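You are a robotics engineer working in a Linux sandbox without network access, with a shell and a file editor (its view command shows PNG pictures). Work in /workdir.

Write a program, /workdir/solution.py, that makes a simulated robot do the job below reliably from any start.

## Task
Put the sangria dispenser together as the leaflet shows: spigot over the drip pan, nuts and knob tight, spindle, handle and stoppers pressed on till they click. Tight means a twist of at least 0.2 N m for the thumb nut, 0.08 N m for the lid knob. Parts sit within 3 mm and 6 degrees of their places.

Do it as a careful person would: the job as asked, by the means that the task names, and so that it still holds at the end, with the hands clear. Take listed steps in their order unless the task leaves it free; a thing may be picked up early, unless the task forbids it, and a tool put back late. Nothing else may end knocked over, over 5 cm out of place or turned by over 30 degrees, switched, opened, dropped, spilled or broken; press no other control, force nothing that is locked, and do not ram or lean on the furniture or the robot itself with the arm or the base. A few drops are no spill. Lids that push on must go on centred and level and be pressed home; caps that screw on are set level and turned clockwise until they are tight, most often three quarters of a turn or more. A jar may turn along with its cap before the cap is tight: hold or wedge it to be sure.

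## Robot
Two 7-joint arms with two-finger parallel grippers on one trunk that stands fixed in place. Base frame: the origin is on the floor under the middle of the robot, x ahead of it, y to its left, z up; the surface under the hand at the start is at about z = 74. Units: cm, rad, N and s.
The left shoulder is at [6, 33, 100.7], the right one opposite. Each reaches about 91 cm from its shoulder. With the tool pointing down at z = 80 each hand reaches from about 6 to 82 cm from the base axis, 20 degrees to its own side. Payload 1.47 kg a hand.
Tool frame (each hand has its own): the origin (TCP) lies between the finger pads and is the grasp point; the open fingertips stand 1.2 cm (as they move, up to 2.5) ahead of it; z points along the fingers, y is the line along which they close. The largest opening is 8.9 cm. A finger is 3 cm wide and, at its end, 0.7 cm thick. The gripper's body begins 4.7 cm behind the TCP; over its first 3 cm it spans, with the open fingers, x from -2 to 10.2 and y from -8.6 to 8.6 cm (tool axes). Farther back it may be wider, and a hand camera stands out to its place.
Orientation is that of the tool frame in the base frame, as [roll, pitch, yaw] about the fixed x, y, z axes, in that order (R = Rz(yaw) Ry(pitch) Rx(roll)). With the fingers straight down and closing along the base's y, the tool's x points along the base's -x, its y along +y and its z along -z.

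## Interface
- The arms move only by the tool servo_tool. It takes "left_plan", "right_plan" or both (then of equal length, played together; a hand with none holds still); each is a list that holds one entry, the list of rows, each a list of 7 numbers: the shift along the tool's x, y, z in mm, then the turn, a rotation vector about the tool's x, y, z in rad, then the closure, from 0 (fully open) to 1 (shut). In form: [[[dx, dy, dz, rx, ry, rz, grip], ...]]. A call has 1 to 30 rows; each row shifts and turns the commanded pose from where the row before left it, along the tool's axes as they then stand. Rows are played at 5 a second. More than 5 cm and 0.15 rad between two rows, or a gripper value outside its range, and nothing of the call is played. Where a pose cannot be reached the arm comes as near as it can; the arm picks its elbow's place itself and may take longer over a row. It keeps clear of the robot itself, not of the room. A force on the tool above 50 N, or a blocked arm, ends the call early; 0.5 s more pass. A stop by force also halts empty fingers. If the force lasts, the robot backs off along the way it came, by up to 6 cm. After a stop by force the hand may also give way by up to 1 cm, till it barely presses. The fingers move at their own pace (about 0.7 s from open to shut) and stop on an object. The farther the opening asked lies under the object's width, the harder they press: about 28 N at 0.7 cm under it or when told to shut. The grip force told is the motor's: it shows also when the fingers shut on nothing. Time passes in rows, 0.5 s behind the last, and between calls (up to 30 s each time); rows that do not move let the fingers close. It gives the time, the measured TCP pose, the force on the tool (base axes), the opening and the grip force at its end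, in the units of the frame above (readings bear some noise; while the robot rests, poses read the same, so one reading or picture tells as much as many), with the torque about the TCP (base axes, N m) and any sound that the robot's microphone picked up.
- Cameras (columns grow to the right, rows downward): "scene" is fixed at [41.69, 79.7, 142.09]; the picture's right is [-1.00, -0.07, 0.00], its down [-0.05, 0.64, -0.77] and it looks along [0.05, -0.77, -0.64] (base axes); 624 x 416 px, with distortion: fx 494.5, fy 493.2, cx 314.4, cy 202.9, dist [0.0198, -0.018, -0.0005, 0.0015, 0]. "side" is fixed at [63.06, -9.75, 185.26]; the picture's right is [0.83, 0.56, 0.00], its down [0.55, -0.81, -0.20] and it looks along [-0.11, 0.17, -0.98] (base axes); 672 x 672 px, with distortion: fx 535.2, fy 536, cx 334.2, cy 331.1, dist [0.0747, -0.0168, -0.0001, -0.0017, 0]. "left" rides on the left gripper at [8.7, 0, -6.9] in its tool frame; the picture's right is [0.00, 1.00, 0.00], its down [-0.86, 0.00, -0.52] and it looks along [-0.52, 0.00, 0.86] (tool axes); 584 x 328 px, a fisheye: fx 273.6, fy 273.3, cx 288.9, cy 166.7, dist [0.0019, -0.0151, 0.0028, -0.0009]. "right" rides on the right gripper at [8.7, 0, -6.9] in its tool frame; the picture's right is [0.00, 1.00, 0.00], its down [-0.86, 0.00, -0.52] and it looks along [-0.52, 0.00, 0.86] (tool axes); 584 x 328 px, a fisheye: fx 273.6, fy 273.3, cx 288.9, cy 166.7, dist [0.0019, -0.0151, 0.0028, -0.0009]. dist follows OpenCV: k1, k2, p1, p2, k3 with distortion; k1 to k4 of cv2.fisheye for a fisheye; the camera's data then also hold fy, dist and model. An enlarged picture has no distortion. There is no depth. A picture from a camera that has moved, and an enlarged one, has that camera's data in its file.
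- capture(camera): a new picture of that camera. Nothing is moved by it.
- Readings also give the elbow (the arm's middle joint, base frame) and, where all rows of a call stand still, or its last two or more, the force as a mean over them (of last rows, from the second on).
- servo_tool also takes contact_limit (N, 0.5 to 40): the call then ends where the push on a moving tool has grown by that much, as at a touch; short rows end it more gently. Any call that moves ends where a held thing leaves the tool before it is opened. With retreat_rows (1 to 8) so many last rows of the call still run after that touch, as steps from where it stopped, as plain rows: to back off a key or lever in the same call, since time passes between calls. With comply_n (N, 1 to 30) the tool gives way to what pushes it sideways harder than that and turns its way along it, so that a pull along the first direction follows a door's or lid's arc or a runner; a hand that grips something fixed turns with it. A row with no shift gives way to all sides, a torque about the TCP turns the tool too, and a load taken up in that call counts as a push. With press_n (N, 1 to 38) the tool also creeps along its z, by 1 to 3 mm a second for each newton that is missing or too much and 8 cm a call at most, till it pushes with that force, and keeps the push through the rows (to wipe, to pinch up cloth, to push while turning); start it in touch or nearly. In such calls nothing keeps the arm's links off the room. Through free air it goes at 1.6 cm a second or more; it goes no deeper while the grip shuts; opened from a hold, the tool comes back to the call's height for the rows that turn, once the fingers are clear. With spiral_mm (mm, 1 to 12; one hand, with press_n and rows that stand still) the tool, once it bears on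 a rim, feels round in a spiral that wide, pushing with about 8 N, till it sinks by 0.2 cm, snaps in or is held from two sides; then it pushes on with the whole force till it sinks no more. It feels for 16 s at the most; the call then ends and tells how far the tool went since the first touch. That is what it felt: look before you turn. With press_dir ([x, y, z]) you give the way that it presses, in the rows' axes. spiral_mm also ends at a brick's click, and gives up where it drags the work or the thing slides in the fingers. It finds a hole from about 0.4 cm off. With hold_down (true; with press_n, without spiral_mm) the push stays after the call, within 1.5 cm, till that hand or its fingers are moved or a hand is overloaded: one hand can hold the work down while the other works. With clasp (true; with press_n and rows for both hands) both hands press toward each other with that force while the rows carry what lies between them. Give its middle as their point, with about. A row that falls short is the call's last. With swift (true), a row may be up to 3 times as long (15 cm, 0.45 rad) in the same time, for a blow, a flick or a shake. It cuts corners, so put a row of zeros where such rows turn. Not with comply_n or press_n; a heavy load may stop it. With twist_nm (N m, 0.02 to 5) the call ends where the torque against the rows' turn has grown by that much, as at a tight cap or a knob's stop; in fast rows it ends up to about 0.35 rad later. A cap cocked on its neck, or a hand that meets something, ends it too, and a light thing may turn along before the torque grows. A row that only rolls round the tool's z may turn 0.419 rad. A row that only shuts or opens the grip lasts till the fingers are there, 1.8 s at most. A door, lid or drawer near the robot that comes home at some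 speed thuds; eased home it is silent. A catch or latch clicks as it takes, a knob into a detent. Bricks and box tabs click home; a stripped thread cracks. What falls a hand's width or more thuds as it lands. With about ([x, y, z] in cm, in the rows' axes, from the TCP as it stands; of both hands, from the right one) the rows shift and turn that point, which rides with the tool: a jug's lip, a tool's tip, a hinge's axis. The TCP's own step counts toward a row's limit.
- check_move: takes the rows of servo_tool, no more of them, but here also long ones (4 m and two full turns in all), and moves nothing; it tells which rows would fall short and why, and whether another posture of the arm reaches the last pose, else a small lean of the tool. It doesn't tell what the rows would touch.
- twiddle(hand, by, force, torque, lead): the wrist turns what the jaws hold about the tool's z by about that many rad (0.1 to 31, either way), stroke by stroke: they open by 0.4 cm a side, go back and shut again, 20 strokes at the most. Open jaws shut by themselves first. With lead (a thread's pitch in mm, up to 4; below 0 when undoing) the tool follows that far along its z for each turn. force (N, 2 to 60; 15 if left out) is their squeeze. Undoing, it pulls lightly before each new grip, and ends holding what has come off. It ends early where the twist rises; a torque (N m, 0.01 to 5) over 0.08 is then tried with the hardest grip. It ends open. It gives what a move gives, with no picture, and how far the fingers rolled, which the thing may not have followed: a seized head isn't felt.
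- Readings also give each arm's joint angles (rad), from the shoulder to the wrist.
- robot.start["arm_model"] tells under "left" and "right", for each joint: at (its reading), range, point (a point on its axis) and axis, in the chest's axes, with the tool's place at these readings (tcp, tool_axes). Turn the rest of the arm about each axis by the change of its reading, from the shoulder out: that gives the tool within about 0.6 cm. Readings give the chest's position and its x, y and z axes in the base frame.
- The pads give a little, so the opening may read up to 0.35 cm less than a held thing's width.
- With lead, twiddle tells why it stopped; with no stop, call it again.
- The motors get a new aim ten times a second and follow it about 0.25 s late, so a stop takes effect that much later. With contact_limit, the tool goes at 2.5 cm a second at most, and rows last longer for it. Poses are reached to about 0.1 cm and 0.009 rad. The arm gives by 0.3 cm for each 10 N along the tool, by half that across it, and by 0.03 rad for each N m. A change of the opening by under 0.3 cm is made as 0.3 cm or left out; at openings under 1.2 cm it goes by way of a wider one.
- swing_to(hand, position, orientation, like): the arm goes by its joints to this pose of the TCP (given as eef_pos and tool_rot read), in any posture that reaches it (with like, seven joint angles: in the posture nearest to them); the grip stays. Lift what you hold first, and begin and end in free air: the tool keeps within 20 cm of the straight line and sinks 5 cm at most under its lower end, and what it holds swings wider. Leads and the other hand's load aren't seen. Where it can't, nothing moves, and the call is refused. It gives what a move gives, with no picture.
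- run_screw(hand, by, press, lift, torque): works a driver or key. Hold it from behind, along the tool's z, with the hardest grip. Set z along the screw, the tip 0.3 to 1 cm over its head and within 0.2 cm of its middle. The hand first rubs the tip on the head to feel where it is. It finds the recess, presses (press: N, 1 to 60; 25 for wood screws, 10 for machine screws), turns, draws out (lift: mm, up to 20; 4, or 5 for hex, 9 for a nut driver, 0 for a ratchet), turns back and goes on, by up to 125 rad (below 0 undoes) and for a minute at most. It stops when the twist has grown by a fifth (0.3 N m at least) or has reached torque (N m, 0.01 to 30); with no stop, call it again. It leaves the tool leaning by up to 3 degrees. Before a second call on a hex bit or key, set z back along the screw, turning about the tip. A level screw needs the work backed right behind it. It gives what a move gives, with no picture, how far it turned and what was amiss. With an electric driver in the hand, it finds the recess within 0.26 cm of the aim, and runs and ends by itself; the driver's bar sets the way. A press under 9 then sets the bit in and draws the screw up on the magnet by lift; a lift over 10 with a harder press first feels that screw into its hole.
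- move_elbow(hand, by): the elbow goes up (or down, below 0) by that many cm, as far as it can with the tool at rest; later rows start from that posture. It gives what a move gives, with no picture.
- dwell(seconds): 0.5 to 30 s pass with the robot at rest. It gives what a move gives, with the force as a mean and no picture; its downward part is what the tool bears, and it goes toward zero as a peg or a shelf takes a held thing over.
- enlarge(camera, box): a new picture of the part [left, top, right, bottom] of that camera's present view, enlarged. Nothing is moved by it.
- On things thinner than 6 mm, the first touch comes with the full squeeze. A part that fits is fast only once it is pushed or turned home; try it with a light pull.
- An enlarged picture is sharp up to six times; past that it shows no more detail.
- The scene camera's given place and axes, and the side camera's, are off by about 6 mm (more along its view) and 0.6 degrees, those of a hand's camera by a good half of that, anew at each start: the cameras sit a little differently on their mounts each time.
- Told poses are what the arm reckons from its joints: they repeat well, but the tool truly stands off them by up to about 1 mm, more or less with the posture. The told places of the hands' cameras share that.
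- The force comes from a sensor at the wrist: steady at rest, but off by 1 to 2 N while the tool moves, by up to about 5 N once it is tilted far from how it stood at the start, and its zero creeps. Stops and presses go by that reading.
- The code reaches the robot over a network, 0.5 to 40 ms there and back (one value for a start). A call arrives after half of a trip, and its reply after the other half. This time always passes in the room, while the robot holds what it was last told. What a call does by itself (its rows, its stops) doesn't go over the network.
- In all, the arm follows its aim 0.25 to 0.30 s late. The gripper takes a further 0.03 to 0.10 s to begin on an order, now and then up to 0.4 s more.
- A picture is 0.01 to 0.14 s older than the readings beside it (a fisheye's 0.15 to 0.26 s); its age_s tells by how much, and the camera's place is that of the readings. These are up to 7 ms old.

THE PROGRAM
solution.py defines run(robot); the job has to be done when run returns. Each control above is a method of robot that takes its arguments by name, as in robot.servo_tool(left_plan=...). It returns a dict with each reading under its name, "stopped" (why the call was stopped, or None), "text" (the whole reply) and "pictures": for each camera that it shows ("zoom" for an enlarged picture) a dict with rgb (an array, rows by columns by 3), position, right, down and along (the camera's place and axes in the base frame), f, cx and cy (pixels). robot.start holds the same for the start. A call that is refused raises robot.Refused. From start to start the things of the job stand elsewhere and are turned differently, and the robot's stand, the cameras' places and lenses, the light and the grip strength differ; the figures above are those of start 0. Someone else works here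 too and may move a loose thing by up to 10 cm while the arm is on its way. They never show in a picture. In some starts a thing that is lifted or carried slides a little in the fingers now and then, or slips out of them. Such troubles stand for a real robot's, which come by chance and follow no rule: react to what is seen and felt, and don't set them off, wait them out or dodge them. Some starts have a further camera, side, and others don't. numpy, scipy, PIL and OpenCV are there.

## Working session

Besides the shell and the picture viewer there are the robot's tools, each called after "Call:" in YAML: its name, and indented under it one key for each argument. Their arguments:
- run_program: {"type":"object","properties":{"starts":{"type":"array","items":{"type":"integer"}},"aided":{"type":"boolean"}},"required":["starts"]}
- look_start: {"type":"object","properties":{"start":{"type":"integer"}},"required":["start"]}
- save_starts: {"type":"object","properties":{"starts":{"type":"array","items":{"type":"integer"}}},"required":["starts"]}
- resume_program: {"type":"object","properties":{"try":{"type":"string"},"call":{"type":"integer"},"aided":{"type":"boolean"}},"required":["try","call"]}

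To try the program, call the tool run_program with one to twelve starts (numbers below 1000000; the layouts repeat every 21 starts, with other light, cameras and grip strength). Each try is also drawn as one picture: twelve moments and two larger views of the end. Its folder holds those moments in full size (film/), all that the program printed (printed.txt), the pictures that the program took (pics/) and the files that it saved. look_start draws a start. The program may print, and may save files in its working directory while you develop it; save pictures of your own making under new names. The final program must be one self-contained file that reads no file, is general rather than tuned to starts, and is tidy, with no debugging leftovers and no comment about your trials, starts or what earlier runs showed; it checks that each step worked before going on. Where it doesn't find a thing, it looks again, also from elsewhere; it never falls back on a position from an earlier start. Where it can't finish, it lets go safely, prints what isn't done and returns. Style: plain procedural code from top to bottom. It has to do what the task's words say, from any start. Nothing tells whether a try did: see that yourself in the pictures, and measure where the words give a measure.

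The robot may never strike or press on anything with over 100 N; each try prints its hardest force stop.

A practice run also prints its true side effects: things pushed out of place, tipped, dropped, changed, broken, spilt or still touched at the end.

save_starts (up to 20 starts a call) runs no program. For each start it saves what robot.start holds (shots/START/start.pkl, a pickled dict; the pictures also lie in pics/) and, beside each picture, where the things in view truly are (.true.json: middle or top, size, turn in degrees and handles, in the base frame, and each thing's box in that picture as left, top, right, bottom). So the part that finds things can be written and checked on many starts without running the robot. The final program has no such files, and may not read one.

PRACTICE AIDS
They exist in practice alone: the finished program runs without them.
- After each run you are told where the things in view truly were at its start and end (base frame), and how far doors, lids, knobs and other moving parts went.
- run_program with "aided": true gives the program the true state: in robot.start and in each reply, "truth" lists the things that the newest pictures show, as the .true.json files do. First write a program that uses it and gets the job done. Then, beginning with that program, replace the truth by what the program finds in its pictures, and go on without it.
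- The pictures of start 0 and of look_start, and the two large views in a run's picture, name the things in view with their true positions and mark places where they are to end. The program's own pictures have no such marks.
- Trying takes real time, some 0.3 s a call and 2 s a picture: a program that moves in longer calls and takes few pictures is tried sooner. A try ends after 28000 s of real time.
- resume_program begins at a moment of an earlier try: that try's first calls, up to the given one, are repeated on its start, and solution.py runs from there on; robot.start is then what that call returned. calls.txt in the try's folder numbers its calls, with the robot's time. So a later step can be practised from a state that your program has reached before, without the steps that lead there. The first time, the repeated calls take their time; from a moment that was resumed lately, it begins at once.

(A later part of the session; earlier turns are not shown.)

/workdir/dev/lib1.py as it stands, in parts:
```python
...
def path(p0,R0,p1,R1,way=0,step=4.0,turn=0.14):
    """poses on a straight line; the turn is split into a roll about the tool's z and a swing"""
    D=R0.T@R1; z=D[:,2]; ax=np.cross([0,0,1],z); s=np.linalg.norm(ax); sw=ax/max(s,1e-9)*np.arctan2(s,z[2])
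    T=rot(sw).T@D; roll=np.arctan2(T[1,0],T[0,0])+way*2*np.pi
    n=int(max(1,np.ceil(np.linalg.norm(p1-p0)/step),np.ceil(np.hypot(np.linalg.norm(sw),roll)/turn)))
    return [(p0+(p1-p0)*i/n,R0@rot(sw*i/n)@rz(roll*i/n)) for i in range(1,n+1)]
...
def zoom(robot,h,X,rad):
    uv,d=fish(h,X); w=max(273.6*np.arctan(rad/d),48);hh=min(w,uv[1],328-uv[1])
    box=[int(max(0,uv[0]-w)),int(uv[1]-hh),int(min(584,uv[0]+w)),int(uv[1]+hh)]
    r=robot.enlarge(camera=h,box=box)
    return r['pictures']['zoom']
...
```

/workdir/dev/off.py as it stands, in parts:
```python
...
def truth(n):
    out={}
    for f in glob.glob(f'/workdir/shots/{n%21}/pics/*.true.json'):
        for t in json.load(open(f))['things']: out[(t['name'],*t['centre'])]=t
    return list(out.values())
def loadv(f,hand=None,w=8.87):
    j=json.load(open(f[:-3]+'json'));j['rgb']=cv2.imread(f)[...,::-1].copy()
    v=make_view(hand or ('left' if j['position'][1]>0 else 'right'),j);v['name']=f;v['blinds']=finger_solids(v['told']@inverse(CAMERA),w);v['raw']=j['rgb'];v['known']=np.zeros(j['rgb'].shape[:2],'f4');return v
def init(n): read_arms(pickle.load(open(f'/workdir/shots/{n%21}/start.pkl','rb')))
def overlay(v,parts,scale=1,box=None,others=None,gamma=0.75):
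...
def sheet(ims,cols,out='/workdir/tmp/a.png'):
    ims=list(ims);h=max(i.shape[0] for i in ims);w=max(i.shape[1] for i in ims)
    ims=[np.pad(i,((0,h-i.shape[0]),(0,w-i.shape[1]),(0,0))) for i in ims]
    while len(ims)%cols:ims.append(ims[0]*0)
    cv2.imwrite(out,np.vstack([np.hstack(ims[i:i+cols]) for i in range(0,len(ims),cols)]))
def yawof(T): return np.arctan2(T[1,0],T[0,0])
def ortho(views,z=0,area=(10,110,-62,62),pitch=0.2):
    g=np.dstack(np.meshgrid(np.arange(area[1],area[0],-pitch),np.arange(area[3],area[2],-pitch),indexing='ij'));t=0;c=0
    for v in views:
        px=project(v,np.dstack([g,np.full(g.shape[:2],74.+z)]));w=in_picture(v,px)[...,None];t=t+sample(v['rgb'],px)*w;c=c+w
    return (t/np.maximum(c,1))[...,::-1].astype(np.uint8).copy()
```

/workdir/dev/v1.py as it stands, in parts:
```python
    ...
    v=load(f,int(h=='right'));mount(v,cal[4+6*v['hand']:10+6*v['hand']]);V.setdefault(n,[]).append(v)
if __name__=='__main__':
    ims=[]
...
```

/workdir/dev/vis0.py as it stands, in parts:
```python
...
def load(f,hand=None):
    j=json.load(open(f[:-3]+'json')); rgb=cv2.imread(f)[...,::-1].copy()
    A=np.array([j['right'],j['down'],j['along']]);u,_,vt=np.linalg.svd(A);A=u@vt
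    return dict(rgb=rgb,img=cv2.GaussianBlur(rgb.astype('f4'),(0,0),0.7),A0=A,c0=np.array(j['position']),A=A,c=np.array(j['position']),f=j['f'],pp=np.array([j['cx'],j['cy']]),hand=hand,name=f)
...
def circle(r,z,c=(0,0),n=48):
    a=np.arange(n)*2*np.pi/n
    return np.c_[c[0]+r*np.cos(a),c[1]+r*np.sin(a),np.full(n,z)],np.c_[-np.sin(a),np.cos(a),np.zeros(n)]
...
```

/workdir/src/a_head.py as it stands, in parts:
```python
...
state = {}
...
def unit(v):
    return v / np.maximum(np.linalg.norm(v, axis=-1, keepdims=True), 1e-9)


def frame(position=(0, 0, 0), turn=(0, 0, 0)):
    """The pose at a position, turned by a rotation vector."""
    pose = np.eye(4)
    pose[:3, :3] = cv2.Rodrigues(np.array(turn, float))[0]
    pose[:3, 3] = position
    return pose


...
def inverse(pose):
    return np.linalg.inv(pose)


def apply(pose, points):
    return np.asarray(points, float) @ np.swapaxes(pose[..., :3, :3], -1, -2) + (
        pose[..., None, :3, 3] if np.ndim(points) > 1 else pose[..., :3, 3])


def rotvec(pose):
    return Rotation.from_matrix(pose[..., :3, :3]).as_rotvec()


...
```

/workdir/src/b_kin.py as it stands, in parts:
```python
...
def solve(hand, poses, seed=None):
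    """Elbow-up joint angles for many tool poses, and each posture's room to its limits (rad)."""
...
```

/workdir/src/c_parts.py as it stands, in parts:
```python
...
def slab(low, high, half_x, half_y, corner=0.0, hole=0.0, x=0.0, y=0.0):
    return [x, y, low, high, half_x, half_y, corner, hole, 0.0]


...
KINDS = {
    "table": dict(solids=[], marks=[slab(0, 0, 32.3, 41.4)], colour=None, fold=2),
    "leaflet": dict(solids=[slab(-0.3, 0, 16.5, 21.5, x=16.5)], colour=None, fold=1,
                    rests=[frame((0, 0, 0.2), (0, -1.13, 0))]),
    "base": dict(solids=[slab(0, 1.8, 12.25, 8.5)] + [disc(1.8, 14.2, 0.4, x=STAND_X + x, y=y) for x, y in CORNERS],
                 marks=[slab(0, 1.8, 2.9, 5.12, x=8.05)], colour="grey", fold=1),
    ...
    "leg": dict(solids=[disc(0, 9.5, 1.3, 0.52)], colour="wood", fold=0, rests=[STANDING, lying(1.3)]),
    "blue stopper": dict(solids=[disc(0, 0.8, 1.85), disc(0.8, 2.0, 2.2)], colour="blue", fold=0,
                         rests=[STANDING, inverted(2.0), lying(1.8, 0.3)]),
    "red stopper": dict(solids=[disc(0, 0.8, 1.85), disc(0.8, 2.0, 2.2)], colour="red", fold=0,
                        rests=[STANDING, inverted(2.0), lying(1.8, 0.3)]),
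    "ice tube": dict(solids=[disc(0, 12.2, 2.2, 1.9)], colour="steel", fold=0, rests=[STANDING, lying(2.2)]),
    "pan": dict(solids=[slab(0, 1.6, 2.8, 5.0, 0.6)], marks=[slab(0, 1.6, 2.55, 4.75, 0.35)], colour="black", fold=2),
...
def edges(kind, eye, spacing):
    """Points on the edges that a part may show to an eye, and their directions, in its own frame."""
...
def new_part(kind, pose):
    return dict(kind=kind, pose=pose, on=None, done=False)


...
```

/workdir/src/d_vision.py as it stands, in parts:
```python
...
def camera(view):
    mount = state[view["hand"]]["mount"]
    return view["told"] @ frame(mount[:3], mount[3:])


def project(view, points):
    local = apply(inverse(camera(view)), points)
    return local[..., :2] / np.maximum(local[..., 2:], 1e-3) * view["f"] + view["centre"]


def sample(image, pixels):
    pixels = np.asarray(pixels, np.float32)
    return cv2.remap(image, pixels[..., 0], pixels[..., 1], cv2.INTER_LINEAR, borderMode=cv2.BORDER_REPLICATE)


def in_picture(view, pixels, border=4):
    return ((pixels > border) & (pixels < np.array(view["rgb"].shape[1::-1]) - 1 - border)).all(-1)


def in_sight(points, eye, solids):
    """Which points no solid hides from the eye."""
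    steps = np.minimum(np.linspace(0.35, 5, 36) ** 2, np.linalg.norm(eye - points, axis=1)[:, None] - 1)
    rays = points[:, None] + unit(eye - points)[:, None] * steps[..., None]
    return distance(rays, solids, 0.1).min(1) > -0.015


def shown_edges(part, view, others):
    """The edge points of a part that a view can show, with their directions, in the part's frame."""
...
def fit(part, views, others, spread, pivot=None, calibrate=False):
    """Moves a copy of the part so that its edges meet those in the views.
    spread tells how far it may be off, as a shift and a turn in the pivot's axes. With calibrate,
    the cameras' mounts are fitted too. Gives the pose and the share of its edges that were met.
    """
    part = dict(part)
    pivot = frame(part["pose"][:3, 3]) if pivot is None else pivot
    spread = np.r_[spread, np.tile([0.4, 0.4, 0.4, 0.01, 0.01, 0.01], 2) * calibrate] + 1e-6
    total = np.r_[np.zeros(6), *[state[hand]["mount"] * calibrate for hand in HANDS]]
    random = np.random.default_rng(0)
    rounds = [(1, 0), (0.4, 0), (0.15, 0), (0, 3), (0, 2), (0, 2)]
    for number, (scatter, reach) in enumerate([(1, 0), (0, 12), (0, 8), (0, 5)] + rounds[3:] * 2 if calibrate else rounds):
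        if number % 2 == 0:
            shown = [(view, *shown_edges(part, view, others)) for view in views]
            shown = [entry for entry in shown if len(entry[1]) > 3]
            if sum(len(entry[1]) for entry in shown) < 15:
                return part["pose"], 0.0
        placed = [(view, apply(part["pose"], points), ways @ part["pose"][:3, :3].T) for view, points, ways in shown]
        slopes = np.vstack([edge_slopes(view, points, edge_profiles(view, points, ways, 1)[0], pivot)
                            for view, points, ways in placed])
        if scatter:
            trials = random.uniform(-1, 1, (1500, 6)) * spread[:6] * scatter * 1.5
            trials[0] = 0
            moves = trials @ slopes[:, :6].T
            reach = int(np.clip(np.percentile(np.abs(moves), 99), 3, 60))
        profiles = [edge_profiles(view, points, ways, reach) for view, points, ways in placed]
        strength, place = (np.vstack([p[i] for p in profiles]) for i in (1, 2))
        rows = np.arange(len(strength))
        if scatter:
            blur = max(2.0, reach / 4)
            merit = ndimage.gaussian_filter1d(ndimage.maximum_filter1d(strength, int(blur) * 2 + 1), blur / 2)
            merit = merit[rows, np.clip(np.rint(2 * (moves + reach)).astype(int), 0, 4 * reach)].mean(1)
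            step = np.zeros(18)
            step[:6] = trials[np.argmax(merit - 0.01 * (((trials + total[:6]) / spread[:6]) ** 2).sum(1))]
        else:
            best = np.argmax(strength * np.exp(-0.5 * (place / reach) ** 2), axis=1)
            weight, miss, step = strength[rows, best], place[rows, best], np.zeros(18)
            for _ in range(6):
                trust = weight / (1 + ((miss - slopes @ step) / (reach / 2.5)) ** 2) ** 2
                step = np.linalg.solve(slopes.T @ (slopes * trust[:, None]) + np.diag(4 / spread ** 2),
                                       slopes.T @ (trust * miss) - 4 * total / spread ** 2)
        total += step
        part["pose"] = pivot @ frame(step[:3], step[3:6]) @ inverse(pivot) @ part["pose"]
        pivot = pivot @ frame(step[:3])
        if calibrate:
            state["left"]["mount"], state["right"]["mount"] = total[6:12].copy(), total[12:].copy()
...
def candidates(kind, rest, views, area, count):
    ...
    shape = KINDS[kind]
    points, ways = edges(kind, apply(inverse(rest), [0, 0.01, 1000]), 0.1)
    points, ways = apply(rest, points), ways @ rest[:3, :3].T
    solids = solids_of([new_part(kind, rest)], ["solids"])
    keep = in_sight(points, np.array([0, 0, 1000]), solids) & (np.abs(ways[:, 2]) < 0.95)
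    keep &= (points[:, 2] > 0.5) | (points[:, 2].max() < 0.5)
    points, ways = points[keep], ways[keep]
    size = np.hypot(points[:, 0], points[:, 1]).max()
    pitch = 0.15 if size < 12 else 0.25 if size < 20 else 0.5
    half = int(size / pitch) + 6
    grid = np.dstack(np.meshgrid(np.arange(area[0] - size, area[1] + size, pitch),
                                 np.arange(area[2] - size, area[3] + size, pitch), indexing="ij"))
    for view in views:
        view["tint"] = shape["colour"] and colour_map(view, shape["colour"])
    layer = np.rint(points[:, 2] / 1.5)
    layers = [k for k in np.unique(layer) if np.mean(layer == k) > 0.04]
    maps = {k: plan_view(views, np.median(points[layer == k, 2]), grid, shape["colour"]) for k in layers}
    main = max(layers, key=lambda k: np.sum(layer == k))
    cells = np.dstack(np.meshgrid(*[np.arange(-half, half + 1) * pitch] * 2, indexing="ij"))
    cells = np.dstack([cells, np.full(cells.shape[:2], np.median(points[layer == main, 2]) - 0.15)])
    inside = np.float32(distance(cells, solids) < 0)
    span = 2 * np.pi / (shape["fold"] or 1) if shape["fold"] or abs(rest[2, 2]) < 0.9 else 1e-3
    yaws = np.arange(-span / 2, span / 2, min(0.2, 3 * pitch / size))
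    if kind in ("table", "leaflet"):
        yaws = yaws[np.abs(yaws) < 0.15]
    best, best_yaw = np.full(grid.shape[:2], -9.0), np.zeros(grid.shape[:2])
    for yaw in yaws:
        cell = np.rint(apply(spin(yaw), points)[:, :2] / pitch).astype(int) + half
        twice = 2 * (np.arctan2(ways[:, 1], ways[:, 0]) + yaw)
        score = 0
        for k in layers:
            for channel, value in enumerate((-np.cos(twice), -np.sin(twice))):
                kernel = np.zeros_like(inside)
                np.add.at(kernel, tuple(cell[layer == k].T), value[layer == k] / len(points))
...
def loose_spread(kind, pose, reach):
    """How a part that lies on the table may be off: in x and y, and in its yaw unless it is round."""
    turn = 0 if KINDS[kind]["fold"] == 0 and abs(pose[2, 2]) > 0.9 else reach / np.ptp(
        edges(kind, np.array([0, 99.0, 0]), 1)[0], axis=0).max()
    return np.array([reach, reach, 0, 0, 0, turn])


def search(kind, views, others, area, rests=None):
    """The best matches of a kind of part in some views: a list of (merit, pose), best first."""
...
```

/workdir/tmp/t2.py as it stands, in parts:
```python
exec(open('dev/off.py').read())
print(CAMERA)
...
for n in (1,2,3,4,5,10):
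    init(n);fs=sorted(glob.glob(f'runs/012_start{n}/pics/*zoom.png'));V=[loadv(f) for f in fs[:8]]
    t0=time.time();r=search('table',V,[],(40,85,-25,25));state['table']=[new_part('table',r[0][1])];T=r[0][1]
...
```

View /workdir/tmp/a.png

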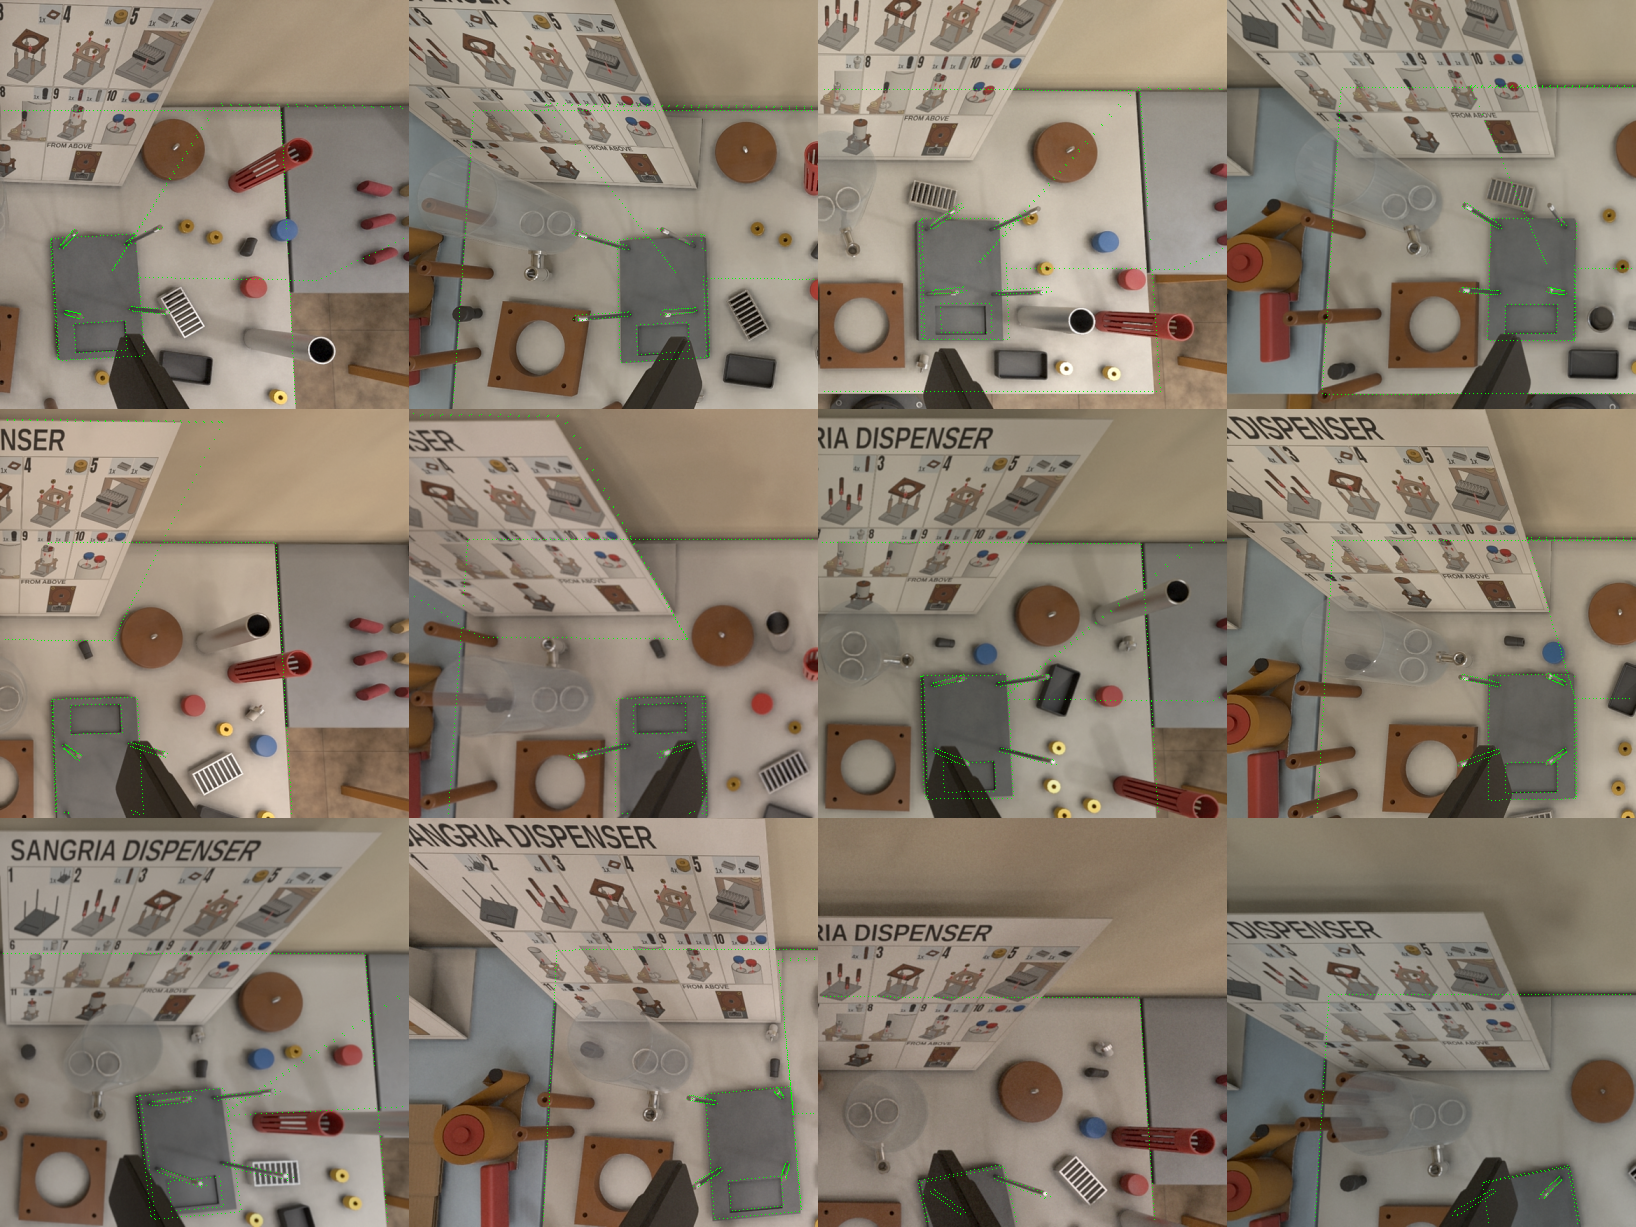

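```bash
cd /workdir && python3 - <<'EOF'
s=open('/workdir/src/d_vision.py').read()
s=s.replace('''    steps = np.minimum(np.linspace(0.35, 5, 36) ** 2, np.linalg.norm(eye - points, axis=1)[:, None] - 1)
''','''    far = np.linalg.norm(eye - points, axis=1)[:, None]
    steps = np.clip(np.hstack([0 * far + np.linspace(0.35, 5, 32) ** 2, far - np.arange(8, 15, 0.6)]), 0.12, far - 1)
''')
open('/workdir/src/d_vision.py','w').write(s)
EOF
cat > tmp/t3.py <<'EOF'
exec(open('dev/off.py').read())
def calib(n,fs):
    V=[loadv(f) for f in fs[:8]];state['table']=[]
    T=search('table',V,[],(40,85,-25,25))[0][1];state['table']=[new_part('table',T)]
    area=(T[0,3]-32,T[0,3]+32,T[1,3]-41.5,T[1,3]+41.5)
    base=new_part('base',search('base',V,[],area)[0][1])
    calls=[l for l in open(os.path.dirname(fs[0])+'/../printed.txt') if l.startswith('swing')]
    nl=sum('left' in l for l in calls)-4
    C=[loadv(f,'left' if i<nl else 'right') for i,f in enumerate(fs[8:])]
    t0=time.time();base['pose'],q=fit(base,C+V,[],[.5,.5,0,0,0,.04],calibrate=True)
    print(n,'cal',round(q,2),base['pose'][:2,3],round(np.degrees(yawof(base['pose'])),2),[t['centre'] for t in truth(n) if 'base' in t['name']],state['left']['mount'],state['right']['mount'],round(time.time()-t0,1))
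    print('    single',[(fit(base,[v],[],[.2,.2,0,0,0,.01])[0][:2,3]-base['pose'][:2,3]).round(2).tolist() for v in C])
    return V,C,base,area
if __name__=='__main__':
  for n in (10,5,4):
    init(n);fs=sorted(glob.glob(f'runs/012_start{n}/pics/*zoom.png'));V,C,base,area=calib(n,fs)
    T=state['table'][0]['pose'];print(T[:2,3])
    if n==10:
        def tri(vs,uvs):
            M=np.zeros((3,3));b=np.zeros(3)
            for v,uv in zip(vs,uvs):
                c=camera(v);d=unit(c[:3,:3]@np.r_[(np.array(uv)-v['centre'])/v['f'],1]);P=np.eye(3)-np.outer(d,d);M+=P;b+=P@c[:3,3]
            return np.linalg.solve(M,b)
        a=tri([V[5],V[6]],[(420,146),(367,133)]);b=tri([V[5],V[6]],[(224,360),(459,359)]);print(a-T[:3,3],b-T[:3,3],np.linalg.norm(a-b),np.arctan2(a[2]-b[2],a[0]-b[0]));rel=b-T[:3,3];u=unit((a-b)*[1,0,1]);ims=[]
    g=np.dstack(np.meshgrid(np.arange(36,-2,-0.1),np.arange(46,-3,-0.1),indexing='ij'));X=T[:3,3]+rel+g[...,:1]*u+g[...,1:]*[0,1,0];t=0;c=0
    for v in V[4:]:
        px=project(v,X);w=in_picture(v,px)[...,None];t=t+sample(v['rgb'],px)*w;c=c+w
    im=(t/np.maximum(c,1))[...,::-1].astype(np.uint8).copy()
    for k in range(0,46,5): cv2.putText(im,'|%d'%k,(460-10*k-1,378),0,0.35,(0,255,0));cv2.putText(im,'_%d'%k,(0,360-10*k-2),0,0.35,(0,255,0))
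    ims.append(im)
  sheet(ims,3)
EOF
python3 tmp/t3.py
```

```text
10 cal 0.77 [35.266 -6.33 ] -169.3 [[35.3, -6.2, 81.1]] [ 0.133  0.096 -0.776 -0.002 -0.    -0.002] [ 0.072 -0.072 -0.076 -0.001  0.002  0.005] 1.3
    single [[0.02, 0.03], [0.01, 0.02], [-0.02, 0.02], [0.04, 0.02], [-0.0, -0.04], [-0.01, -0.02], [-0.02, -0.02], [-0.01, -0.01]]
[52.037 -2.346]
[27.722 -6.095 28.213] [16.332 -5.71   0.757] 29.72734307758398 1.1775829188672837
5 cal 0.77 [ 51.931 -12.794] -175.03 [[51.9, -12.8, 81.1]] [-0.025 -0.123 -0.604 -0.002  0.004  0.003] [-0.157 -0.125  0.446  0.005  0.004 -0.005] 1.1
    single [[-0.01, -0.06], [-0.03, -0.02], [-0.0, -0.01], [0.04, 0.01], [-0.01, 0.0], [0.06, 0.01]]
[ 61.991 -11.891]
4 cal 0.77 [52.828 -5.301] -178.65 [[53.0, -5.2, 81.1]] [ 0.044 -0.166 -0.555 -0.004  0.001 -0.   ] [ 0.289  0.077 -0.043  0.001  0.004 -0.005] 1.1
    single [[-0.01, 0.03], [-0.03, -0.03], [-0.01, 0.03], [-0.02, -0.0], [0.05, -0.0], [0.01, -0.01], [0.02, -0.05]]
[61.818 -2.935]
```

View /workdir/tmp/a.png

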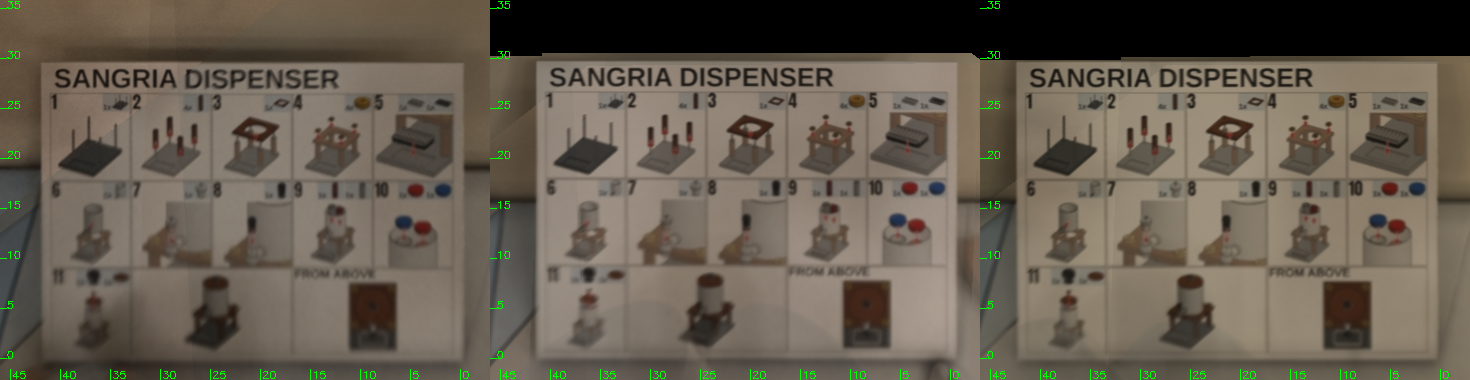

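```bash
cd /workdir && python3 - <<'EOF'
s=open('/workdir/src/c_parts.py').read()
a=s.index('    "table": dict(');b=s.index('    "base": dict(')
s=s[:a]+'''    "table": dict(solids=[], marks=[slab(0, 0, 32.3, 41.4)], colour=None, fold=2, sway=0.15),
    "leaflet": dict(solids=[slab(-0.3, 0, 14.85, 21, x=14.85)], bulk=[slab(-12, 0, 15.5, 21.3, x=14.3)],
                    marks=[slab(0, 0, 4.3, 4, x=x, y=y) for x in (4.9, 13.5, 22.1) for y in (-16, -8, 0, 8, 16)],
                    colour=None, fold=1, sway=0.04, rests=[frame((0, 0, 0.75), (0, -1.178, 0))]),
'''+s[b:]
open('/workdir/src/c_parts.py','w').write(s)
s=open('/workdir/src/d_vision.py').read()
s=s.replace('''    yaws = np.arange(-span / 2, span / 2, min(0.2, 3 * pitch / size))
    if kind in ("table", "leaflet"):
        yaws = yaws[np.abs(yaws) < 0.15]
''','''    yaws = np.arange(-span / 2, span / 2, min(0.2, 3.5 * pitch / size))
    yaws = yaws[np.abs(yaws) < shape.get("sway", 4)]
''').replace("0.25 if size < 20 else 0.5","0.25 if size < 30 else 0.5").replace("np.mean(layer == k) > 0.04","np.mean(layer == k) > 0.025")
open('/workdir/src/d_vision.py','w').write(s)
EOF
cat > tmp/t4.py <<'EOF'
__name__='x';exec(open('tmp/t3.py').read())
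ORDER=['leaflet','shelf','lid','basket']+['leg']*4+['blue stopper','red stopper','ice tube','pan']+['nut']*4+['knob','grate','handle','jar','spindle']
ims=[]
for n in map(int,sys.argv[1:]):
    init(n);fs=sorted(glob.glob(f'runs/012_start{n}/pics/*zoom.png'));V,C,base,area=calib(n,fs);parts=[base];tr=truth(n)
    for v in V: v.pop('white',0)
    line=''
    for k in ORDER:
        t0=time.time();r=search(k,V,parts,area)
        if not r: line+=f'\n  {k} NONE';continue
        m,T,s,q=r[0];parts.append(new_part(k,T));c=apply(T,[2.85,0,0]) if k=='jar' else T[:3,3]
        d=min([np.hypot(*(c[:2]-t['centre'][:2])) for t in tr if k in t['name']],default=-1)
        nx=[f for f in r if np.linalg.norm(f[1][:2,3]-T[:2,3])>1.5]
        line+=f' | {k} {s:.2f},{q:.2f} nx {nx[0][0] if nx else 0:.2f} d {d:.2f} {time.time()-t0:.1f}s'
    print(line)
    im=ortho(V,1.2,(area[0]-2,area[1],area[2]-2,area[3]+2),0.12)
    for p in parts[2:]:
        X,_=edges(p['kind'],apply(inverse(p['pose']),p['pose'][:3,3]+[0,.01,1000]),0.35);X=apply(p['pose'],X)
        if p['kind'] in('spindle','handle','knob','jar','blue stopper','red stopper'):
            for x in X: cv2.circle(im,(int((area[3]+2-x[1])/0.12),int((area[1]-x[0])/0.12)),0,(0,255,0))
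    ims.append(im)
sheet(ims,3)
EOF
python3 tmp/t4.py 1 2 3 4 5 10
```

```text
1 cal 0.8 [58.525  5.579] -177.03 [[58.7, 5.6, 81.1]] [ 0.234  0.092 -0.154 -0.004 -0.005  0.003] [-0.042  0.03  -0.276  0.002 -0.001 -0.003] 1.0
    single [[0.0, -0.02], [-0.02, 0.03], [0.0, -0.03], [-0.0, -0.0], [-0.01, 0.01], [0.01, 0.0]]
 | leaflet 0.24,0.72 nx 0.33 d -1.00 6.4s | shelf 0.78,0.88 nx 0.00 d 0.24 2.0s | lid 0.69,0.77 nx 0.00 d 0.19 0.9s | basket 0.65,0.74 nx 0.00 d 0.28 0.4s | leg 0.59,0.74 nx 0.64 d 0.13 0.5s | leg 0.51,0.80 nx 0.60 d 0.28 0.5s | leg 0.47,0.78 nx 0.45 d 0.24 0.5s | leg 0.26,0.77 nx 0.00 d 0.15 0.4s | blue stopper 0.58,0.78 nx 0.00 d -1.00 0.5s | red stopper 0.74,0.85 nx 0.00 d -1.00 0.5s | ice tube 0.85,0.67 nx 0.46 d 0.21 0.6s | pan 0.79,0.69 nx 0.00 d 0.19 2.0s | nut 0.74,0.80 nx 0.73 d 0.35 0.7s | nut 0.70,0.76 nx 0.72 d 0.15 0.6s | nut 0.76,0.69 nx 0.72 d 0.18 0.5s | nut 0.69,0.74 nx 0.00 d 0.21 0.5s | knob 0.53,0.74 nx 0.40 d -1.00 0.9s | grate 0.71,0.73 nx 0.59 d 0.47 2.3s | handle 0.21,0.51 nx 0.32 d -1.00 4.2s | jar 0.35,0.61 nx 0.00 d 0.20 16.6s | spindle 0.22,0.77 nx 0.34 d -1.00 5.6s
2 cal 0.68 [62.686 -4.185] -179.9 [[62.8, -4.2, 81.1]] [ 0.045 -0.141  0.008 -0.002  0.005  0.   ] [-0.525  0.191 -0.079  0.002 -0.001 -0.002] 1.0
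    single [[0.0, 0.0], [-0.26, 0.16], [0.01, 0.33], [0.01, -0.02], [-0.03, 0.02], [0.03, -0.0]]
 | leaflet 0.31,0.72 nx 0.35 d -1.00 5.9s | shelf 0.78,0.72 nx 0.00 d 0.00 2.1s | lid 0.72,0.77 nx 0.00 d 0.32 1.0s | basket 0.60,0.61 nx 0.00 d 0.05 0.5s | leg 0.50,0.70 nx 0.57 d 0.16 0.6s | leg 0.63,0.66 nx 0.56 d 0.23 0.6s | leg 0.44,0.72 nx 0.53 d 0.19 0.5s | leg 0.39,0.70 nx 0.00 d 0.34 0.4s | blue stopper 0.58,0.65 nx 0.00 d -1.00 0.5s | red stopper 0.59,0.66 nx 0.00 d -1.00 0.5s | ice tube 0.76,0.58 nx 0.43 d 0.26 0.6s | pan 0.67,0.70 nx 0.00 d 0.15 2.0s | nut 0.67,0.61 nx 0.62 d 0.13 0.7s | nut 0.62,0.62 nx 0.59 d 0.30 0.6s | nut 0.48,0.72 nx 0.57 d 0.06 0.5s | nut 0.48,0.69 nx 0.00 d 0.15 0.5s | knob 0.59,0.68 nx 0.43 d -1.00 0.8s | grate 0.55,0.75 nx 0.55 d 0.44 2.2s | handle 0.23,0.82 nx 0.33 d -1.00 4.2s | jar 0.33,0.54 nx 0.00 d 0.16 15.5s | spindle 0.21,0.51 nx 0.32 d -1.00 5.7s
3 cal 0.65 [48.194  5.649] 1.68 [[48.4, 5.6, 81.1]] [-0.175  0.153 -0.334 -0.002  0.004 -0.002] [ 0.048  0.02  -0.986 -0.006  0.     0.006] 1.4
    single [[-0.11, 0.02], [-0.04, 0.0], [-0.02, 0.02], [-0.0, -0.08], [0.15, 0.08], [0.1, 0.06], [0.03, -0.02], [0.17, -0.03]]
 | leaflet 0.41,0.69 nx 0.41 d -1.00 7.1s | shelf 0.78,0.86 nx 0.00 d 0.20 2.2s | lid 0.73,0.76 nx 0.00 d 0.19 1.0s | basket 0.74,0.59 nx 0.00 d 0.05 0.5s | leg 0.53,0.70 nx 0.60 d 0.06 0.6s | leg 0.51,0.70 nx 0.60 d 0.29 0.5s | leg 0.55,0.65 nx 0.60 d 0.09 0.5s | leg 0.47,0.76 nx 0.00 d 0.31 0.4s | blue stopper 0.58,0.75 nx 0.00 d -1.00 0.5s | red stopper 0.77,0.73 nx 0.00 d -1.00 0.5s | ice tube 0.67,0.58 nx 0.43 d 0.23 0.9s | pan 0.67,0.68 nx 0.00 d 0.24 1.9s | nut 0.72,0.72 nx 0.71 d 0.22 0.6s | nut 0.67,0.74 nx 0.68 d 0.31 0.6s | nut 0.73,0.64 nx 0.67 d 0.19 0.5s | nut 0.58,0.78 nx 0.00 d 0.13 0.5s | knob 0.33,0.62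 nx 0.38 d -1.00 0.9s | grate 0.70,0.72 nx 0.00 d 0.50 1.9s | handle 0.26,0.71 nx 0.35 d -1.00 4.4s | jar 0.39,0.56 nx 0.26 d 0.12 17.5s | spindle 0.21,0.46 nx 0.28 d -1.00 5.7s
4 cal 0.77 [52.828 -5.301] -178.65 [[53.0, -5.2, 81.1]] [ 0.044 -0.166 -0.555 -0.004  0.001 -0.   ] [ 0.288  0.077 -0.043  0.001  0.004 -0.005] 1.1
    single [[-0.01, 0.03], [-0.03, -0.03], [-0.01, 0.03], [-0.02, -0.0], [0.05, -0.0], [0.01, -0.01], [0.02, -0.05]]
 | leaflet 0.41,0.70 nx 0.39 d -1.00 6.4s | shelf 0.78,0.80 nx 0.00 d 0.21 1.9s | lid 0.73,0.81 nx 0.00 d 0.16 0.9s | basket 0.68,0.75 nx 0.00 d 0.31 0.4s | leg 0.65,0.67 nx 0.65 d 0.06 0.5s | leg 0.60,0.70 nx 0.62 d 0.07 0.5s | leg 0.54,0.71 nx 0.59 d 0.07 0.4s | leg 0.49,0.72 nx 0.00 d 0.10 0.4s | blue stopper 0.78,0.78 nx 0.00 d -1.00 0.4s | red stopper 0.70,0.75 nx 0.00 d -1.00 0.4s | ice tube 0.63,0.71 nx 0.37 d 0.18 0.8s | pan 0.81,0.70 nx 0.00 d 0.14 1.7s | nut 0.80,0.83 nx 0.80 d 0.17 0.6s | nut 0.79,0.82 nx 0.79 d 0.15 0.5s | nut 0.77,0.82 nx 0.79 d 0.17 0.5s | nut 0.77,0.81 nx 0.00 d 0.24 0.4s | knob 0.32,0.64 nx 0.39 d -1.00 0.7s | grate 0.61,0.71 nx 0.55 d 0.32 1.9s | handle 0.22,0.59 nx 0.34 d -1.00 3.9s | jar 0.33,0.58 nx 0.23 d 0.19 16.4s | spindle 0.21,0.48 nx 0.31 d -1.00 5.6s
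5 cal 0.77 [ 51.931 -12.794] -175.03 [[51.9, -12.8, 81.1]] [-0.025 -0.122 -0.604 -0.002  0.004  0.003] [-0.158 -0.125  0.446  0.005  0.004 -0.005] 1.0
    single [[-0.01, -0.06], [-0.03, -0.02], [-0.0, -0.01], [0.04, 0.01], [-0.01, 0.0], [0.06, 0.01]]
 | leaflet 0.45,0.70 nx 0.40 d -1.00 6.8s | shelf 0.75,0.86 nx 0.00 d 0.21 2.2s | lid 0.68,0.75 nx 0.00 d 0.11 0.9s | basket 0.72,0.67 nx 0.00 d 0.06 0.5s | leg 0.62,0.76 nx 0.68 d 0.32 0.6s | leg 0.66,0.70 nx 0.62 d 0.21 0.5s | leg 0.50,0.77 nx 0.53 d 0.17 0.5s | leg 0.39,0.71 nx 0.00 d 0.04 0.4s | blue stopper 0.67,0.74 nx 0.00 d -1.00 0.5s | red stopper 0.70,0.73 nx 0.00 d -1.00 0.5s | ice tube 0.69,0.73 nx 0.40 d 0.09 0.7s | pan 0.57,0.65 nx 0.00 d 0.36 2.0s | nut 0.72,0.76 nx 0.74 d 0.11 0.6s | nut 0.70,0.78 nx 0.72 d 0.11 0.6s | nut 0.72,0.72 nx 0.68 d 0.08 0.5s | nut 0.68,0.69 nx 0.00 d 0.09 0.5s | knob 0.41,0.67 nx 0.37 d -1.00 0.9s | grate 0.65,0.75 nx 0.52 d 0.15 2.1s | handle 0.18,0.63 nx 0.31 d -1.00 4.1s | jar 0.36,0.60 nx 0.28 d 0.17 15.4s | spindle 0.19,0.62 nx 0.28 d -1.00 5.9s
10 cal 0.77 [35.266 -6.33 ] -169.3 [[35.3, -6.2, 81.1]] [ 0.133  0.096 -0.776 -0.002 -0.    -0.002] [ 0.072 -0.072 -0.076 -0.001  0.002  0.005] 1.3
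    single [[0.02, 0.03], [0.01, 0.02], [-0.02, 0.02], [0.04, 0.02], [-0.0, -0.04], [-0.01, -0.02], [-0.02, -0.02], [-0.01, -0.01]]
 | leaflet 0.37,0.69 nx 0.39 d -1.00 7.8s | shelf 0.64,0.85 nx 0.00 d 0.09 2.3s | lid 0.75,0.81 nx 0.00 d 0.04 1.1s | basket 0.63,0.72 nx 0.00 d 0.14 0.5s | leg 0.55,0.65 nx 0.59 d 0.09 0.7s | leg 0.56,0.63 nx 0.56 d 0.08 0.6s | leg 0.46,0.68 nx 0.50 d 0.05 0.5s | leg 0.38,0.66 nx 0.00 d 0.10 0.5s | blue stopper 0.64,0.74 nx 0.00 d -1.00 0.5s | red stopper 0.67,0.77 nx 0.00 d -1.00 0.5s | ice tube 0.75,0.73 nx 0.43 d 0.12 0.6s | pan 0.61,0.70 nx 0.00 d 0.14 1.9s | nut 0.71,0.83 nx 0.76 d 0.11 0.6s | nut 0.75,0.76 nx 0.72 d 0.20 0.5s | nut 0.65,0.79 nx 0.71 d 0.11 0.5s | nut 0.64,0.79 nx 0.00 d 0.09 0.4s | knob 0.62,0.72 nx 0.40 d -1.00 0.8s | grate 0.70,0.76 nx 0.00 d 0.34 1.9s | handle 0.25,0.42 nx 0.32 d -1.00 4.4s | jar 0.43,0.57 nx 0.00 d 0.03 15.7s | spindle 0.24,0.67 nx 0.35 d -1.00 5.8s
```

View /workdir/tmp/a.png

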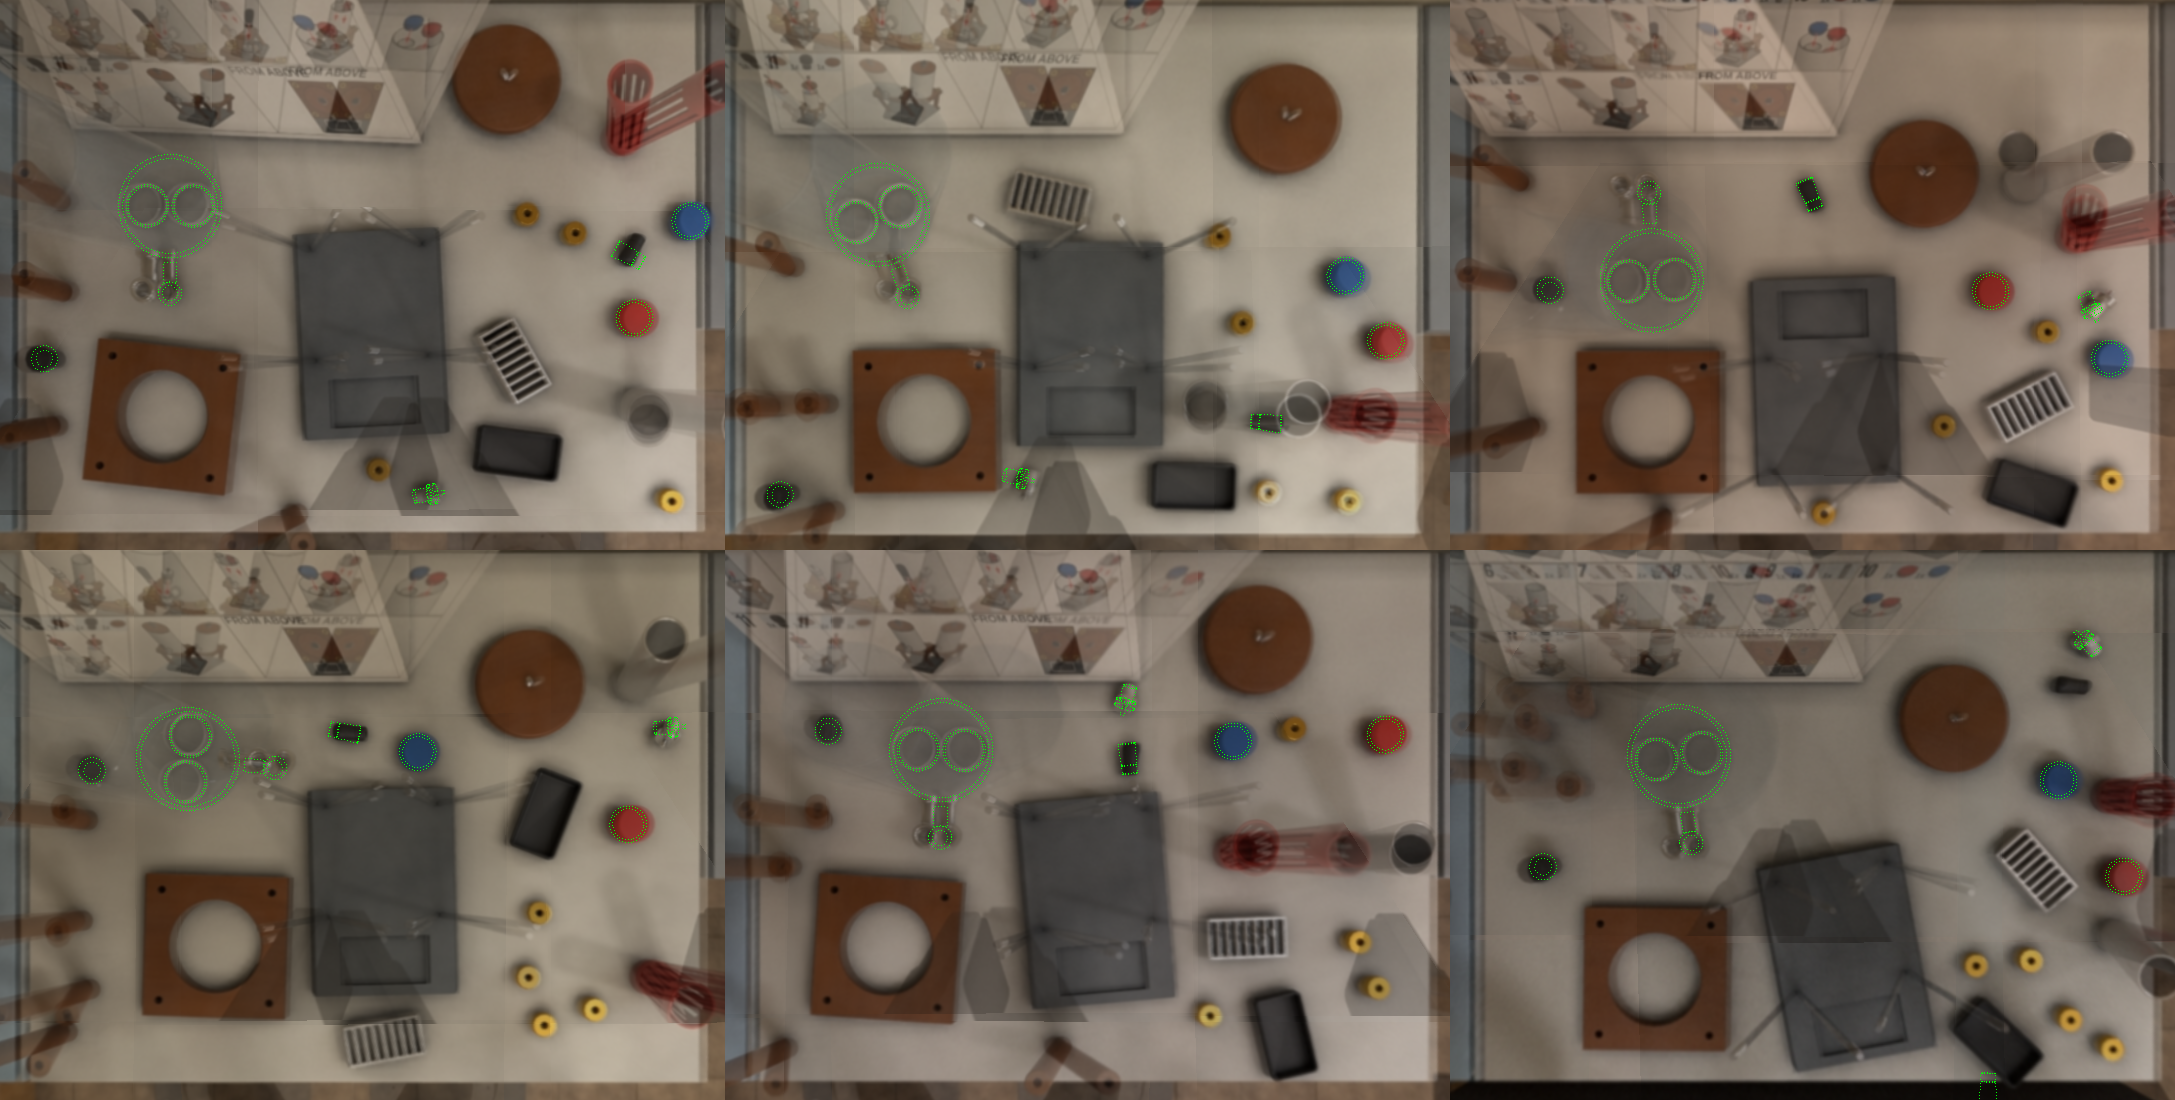

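```bash
cd /workdir && python3 - <<'EOF'
s=open('/workdir/src/d_vision.py').read()
a=s.index('    rounds = [(1, 0)');b=s.index('        if number % 2 == 0')
s=s[:a]+'''    rounds = [(1, 0)] * 2 * calibrate + [(1, 0), (0.4, 0), (0.15, 0)] + [(0, 3), (0, 2), (0, 2)] * (1 + calibrate)
    for number, (scatter, reach) in enumerate(rounds):
'''+s[b:]
a=s.index('        if scatter:\n            trials');b=s.index('        profiles = ')
s=s[:a]+'''        if scatter:
            trials = [random.uniform(-1.5, 1.5, (1500, 18)) * spread * scatter * (np.arange(18) // 6 == block)
                      for block in range(3 if calibrate else 1)]
            reach = int(np.clip(max(np.percentile(np.abs(t[:50] @ slopes.T), 99) for t in trials), 3, 60))
'''+s[b:]
a=s.index('            merit = merit[rows');b=s.index('        else:\n            best')
s=s[:a]+'''            step = np.zeros(18)
            for trial in trials:
                trial[0] = 0
                met = merit[rows, np.clip(np.rint(2 * ((step + trial) @ slopes.T + reach)).astype(int), 0, 4 * reach)]
                step += trial[np.argmax(met.mean(1) - 0.005 * (((total + step + trial) / spread) ** 2).sum(1))]
'''+s[b:]
open('/workdir/src/d_vision.py','w').write(s)
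EOF
cat > tmp/t5.py <<'EOF'
exec(open('dev/off.py').read())
init(0);x=np.load('tmp/cal0.npy');state['left']['mount']=x[4:10]*[1,1,1,-1,-1,-1];state['right']['mount']=x[10:16]*[1,1,1,-1,-1,-1]
state['table']=[new_part('table',frame((62,1,74)))]
L=lambda i,h:loadv(f'runs/007_start0/pics/{i:03d}_zoom.png',h)
def at(k,x,y,yaw=0): return new_part(k,frame((x,y,74),(0,0,yaw))@KINDS[k].get('rests',[STANDING])[0])
T=[(at('spindle',51.915+1.75*np.cos(1.01),-16.05+1.75*np.sin(1.01),-2.13),[L(11,'right'),L(15,'right')]),(at('handle',67.89,6.7,-.587),[L(53,'left')]),
(at('knob',63.87,38.89),[L(81,'left'),L(85,'left')]),(at('red stopper',68.64,-35.24),[L(39,'right')]),(at('pan',34.47,-13.57,1.618+np.pi/2),[L(4,'right'),L(8,'right')]),(at('grate',51.78,-26.21,1.558+np.pi/2),[L(18,'right'),L(22,'right')]),
(at('lid',76.87,-13.37),[L(47,'right')]),(at('jar',65.93,17.81,1.489),[L(67,'left'),L(71,'left'),L(78,'left')]),(at('nut',43.1,-29.1),[L(25,'right')])]
ims=[]
for p,V in T:
    for W in [[v] for v in V]+([V] if len(V)>1 else []):
        P,q=fit(p,W,[],loose_spread(p['kind'],p['pose'],0.25));print(p['kind'],len(W),(P[:3,3]-p['pose'][:3,3]).round(2),rotvec(P@inverse(p['pose']))[2].round(3),round(q,2),end=' | ')
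    print();p['pose']=P
    for v in V:
        X=project(v,apply(P,shown_edges(p,v,[])[0]));c=(X.max(0)+X.min(0))/2;r=min(np.ptp(X,axis=0).max()/2+12,292);c=np.clip(c,r,584-r);b=[int(c[0]-r),int(c[1]-r),int(c[0]+r),int(c[1]+r)]
        ims.append(overlay(v,[p],max(1,380/(2*r)) if r<=190 else 380/(2*r),b))
sheet(ims,5)
EOF
python3 tmp/t5.py; python3 - <<'EOF'
__name__='x';exec(open('/workdir/tmp/t3.py').read())
for n in (2,3): init(n);calib(n,sorted(glob.glob(f'runs/012_start{n}/pics/*zoom.png')))
EOF
```

```text
spindle 1 [-0.08 -0.08  0.  ] 0.012 0.48 | spindle 1 [ 0.   -0.05  0.  ] -0.003 0.49 | spindle 2 [-0.08 -0.08  0.  ] 0.013 0.44 | 
handle 1 [ 0.04 -0.02 -0.  ] -0.022 0.6 | 
knob 1 [-0.05  0.08 -0.  ] -0.0 0.48 | knob 1 [0.17 0.16 0.  ] -0.0 0.31 | knob 2 [-0.05  0.08  0.  ] -0.0 0.36 | 
red stopper 1 [-0.01  0.19 -0.  ] -0.0 0.6 | 
pan 1 [ 0.03  0.02 -0.  ] -0.0 0.67 | pan 1 [ 0.   -0.03  0.  ] -0.001 0.79 | pan 2 [ 0.01 -0.02  0.  ] -0.001 0.64 | 
grate 1 [ 0.11  0.09 -0.  ] 0.001 0.58 | grate 1 [-0.02  0.   -0.  ] 0.001 0.69 | grate 2 [ 0.04  0.   -0.  ] 0.002 0.56 | 
lid 1 [-0.    0.03 -0.  ] -0.0 0.47 | 
jar 1 [ 0.13 -0.02 -0.  ] 0.002 0.48 | jar 1 [ 0.21 -0.03  0.  ] -0.012 0.43 | jar 1 [ 0.12 -0.03  0.  ] 0.009 0.43 | jar 3 [ 0.13 -0.03  0.  ] 0.01 0.42 | 
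nut 1 [ 0.11  0.03 -0.  ] 0.0 0.58 | 
2 cal 0.71 [62.686 -4.17 ] -179.9 [[62.8, -4.2, 81.1]] [ 0.35  -0.382 -0.09  -0.001  0.001 -0.002] [-0.519  0.219 -0.07   0.003 -0.001 -0.003] 2.1
    single [[-0.19, 0.24], [0.01, 0.05], [-0.05, 0.01], [0.01, -0.03], [-0.03, 0.01], [0.02, -0.01]]
3 cal 0.63 [48.157  5.615] 1.63 [[48.4, 5.6, 81.1]] [-0.206  0.209 -0.279 -0.001  0.005 -0.001] [ 0.257 -0.191 -0.356 -0.007 -0.005 -0.001] 2.4
    single [[-0.02, 0.05], [0.02, -0.02], [-0.02, 0.04], [0.01, -0.0], [0.17, 0.18], [0.03, 0.05], [0.01, 0.17], [0.33, -0.03]]
```

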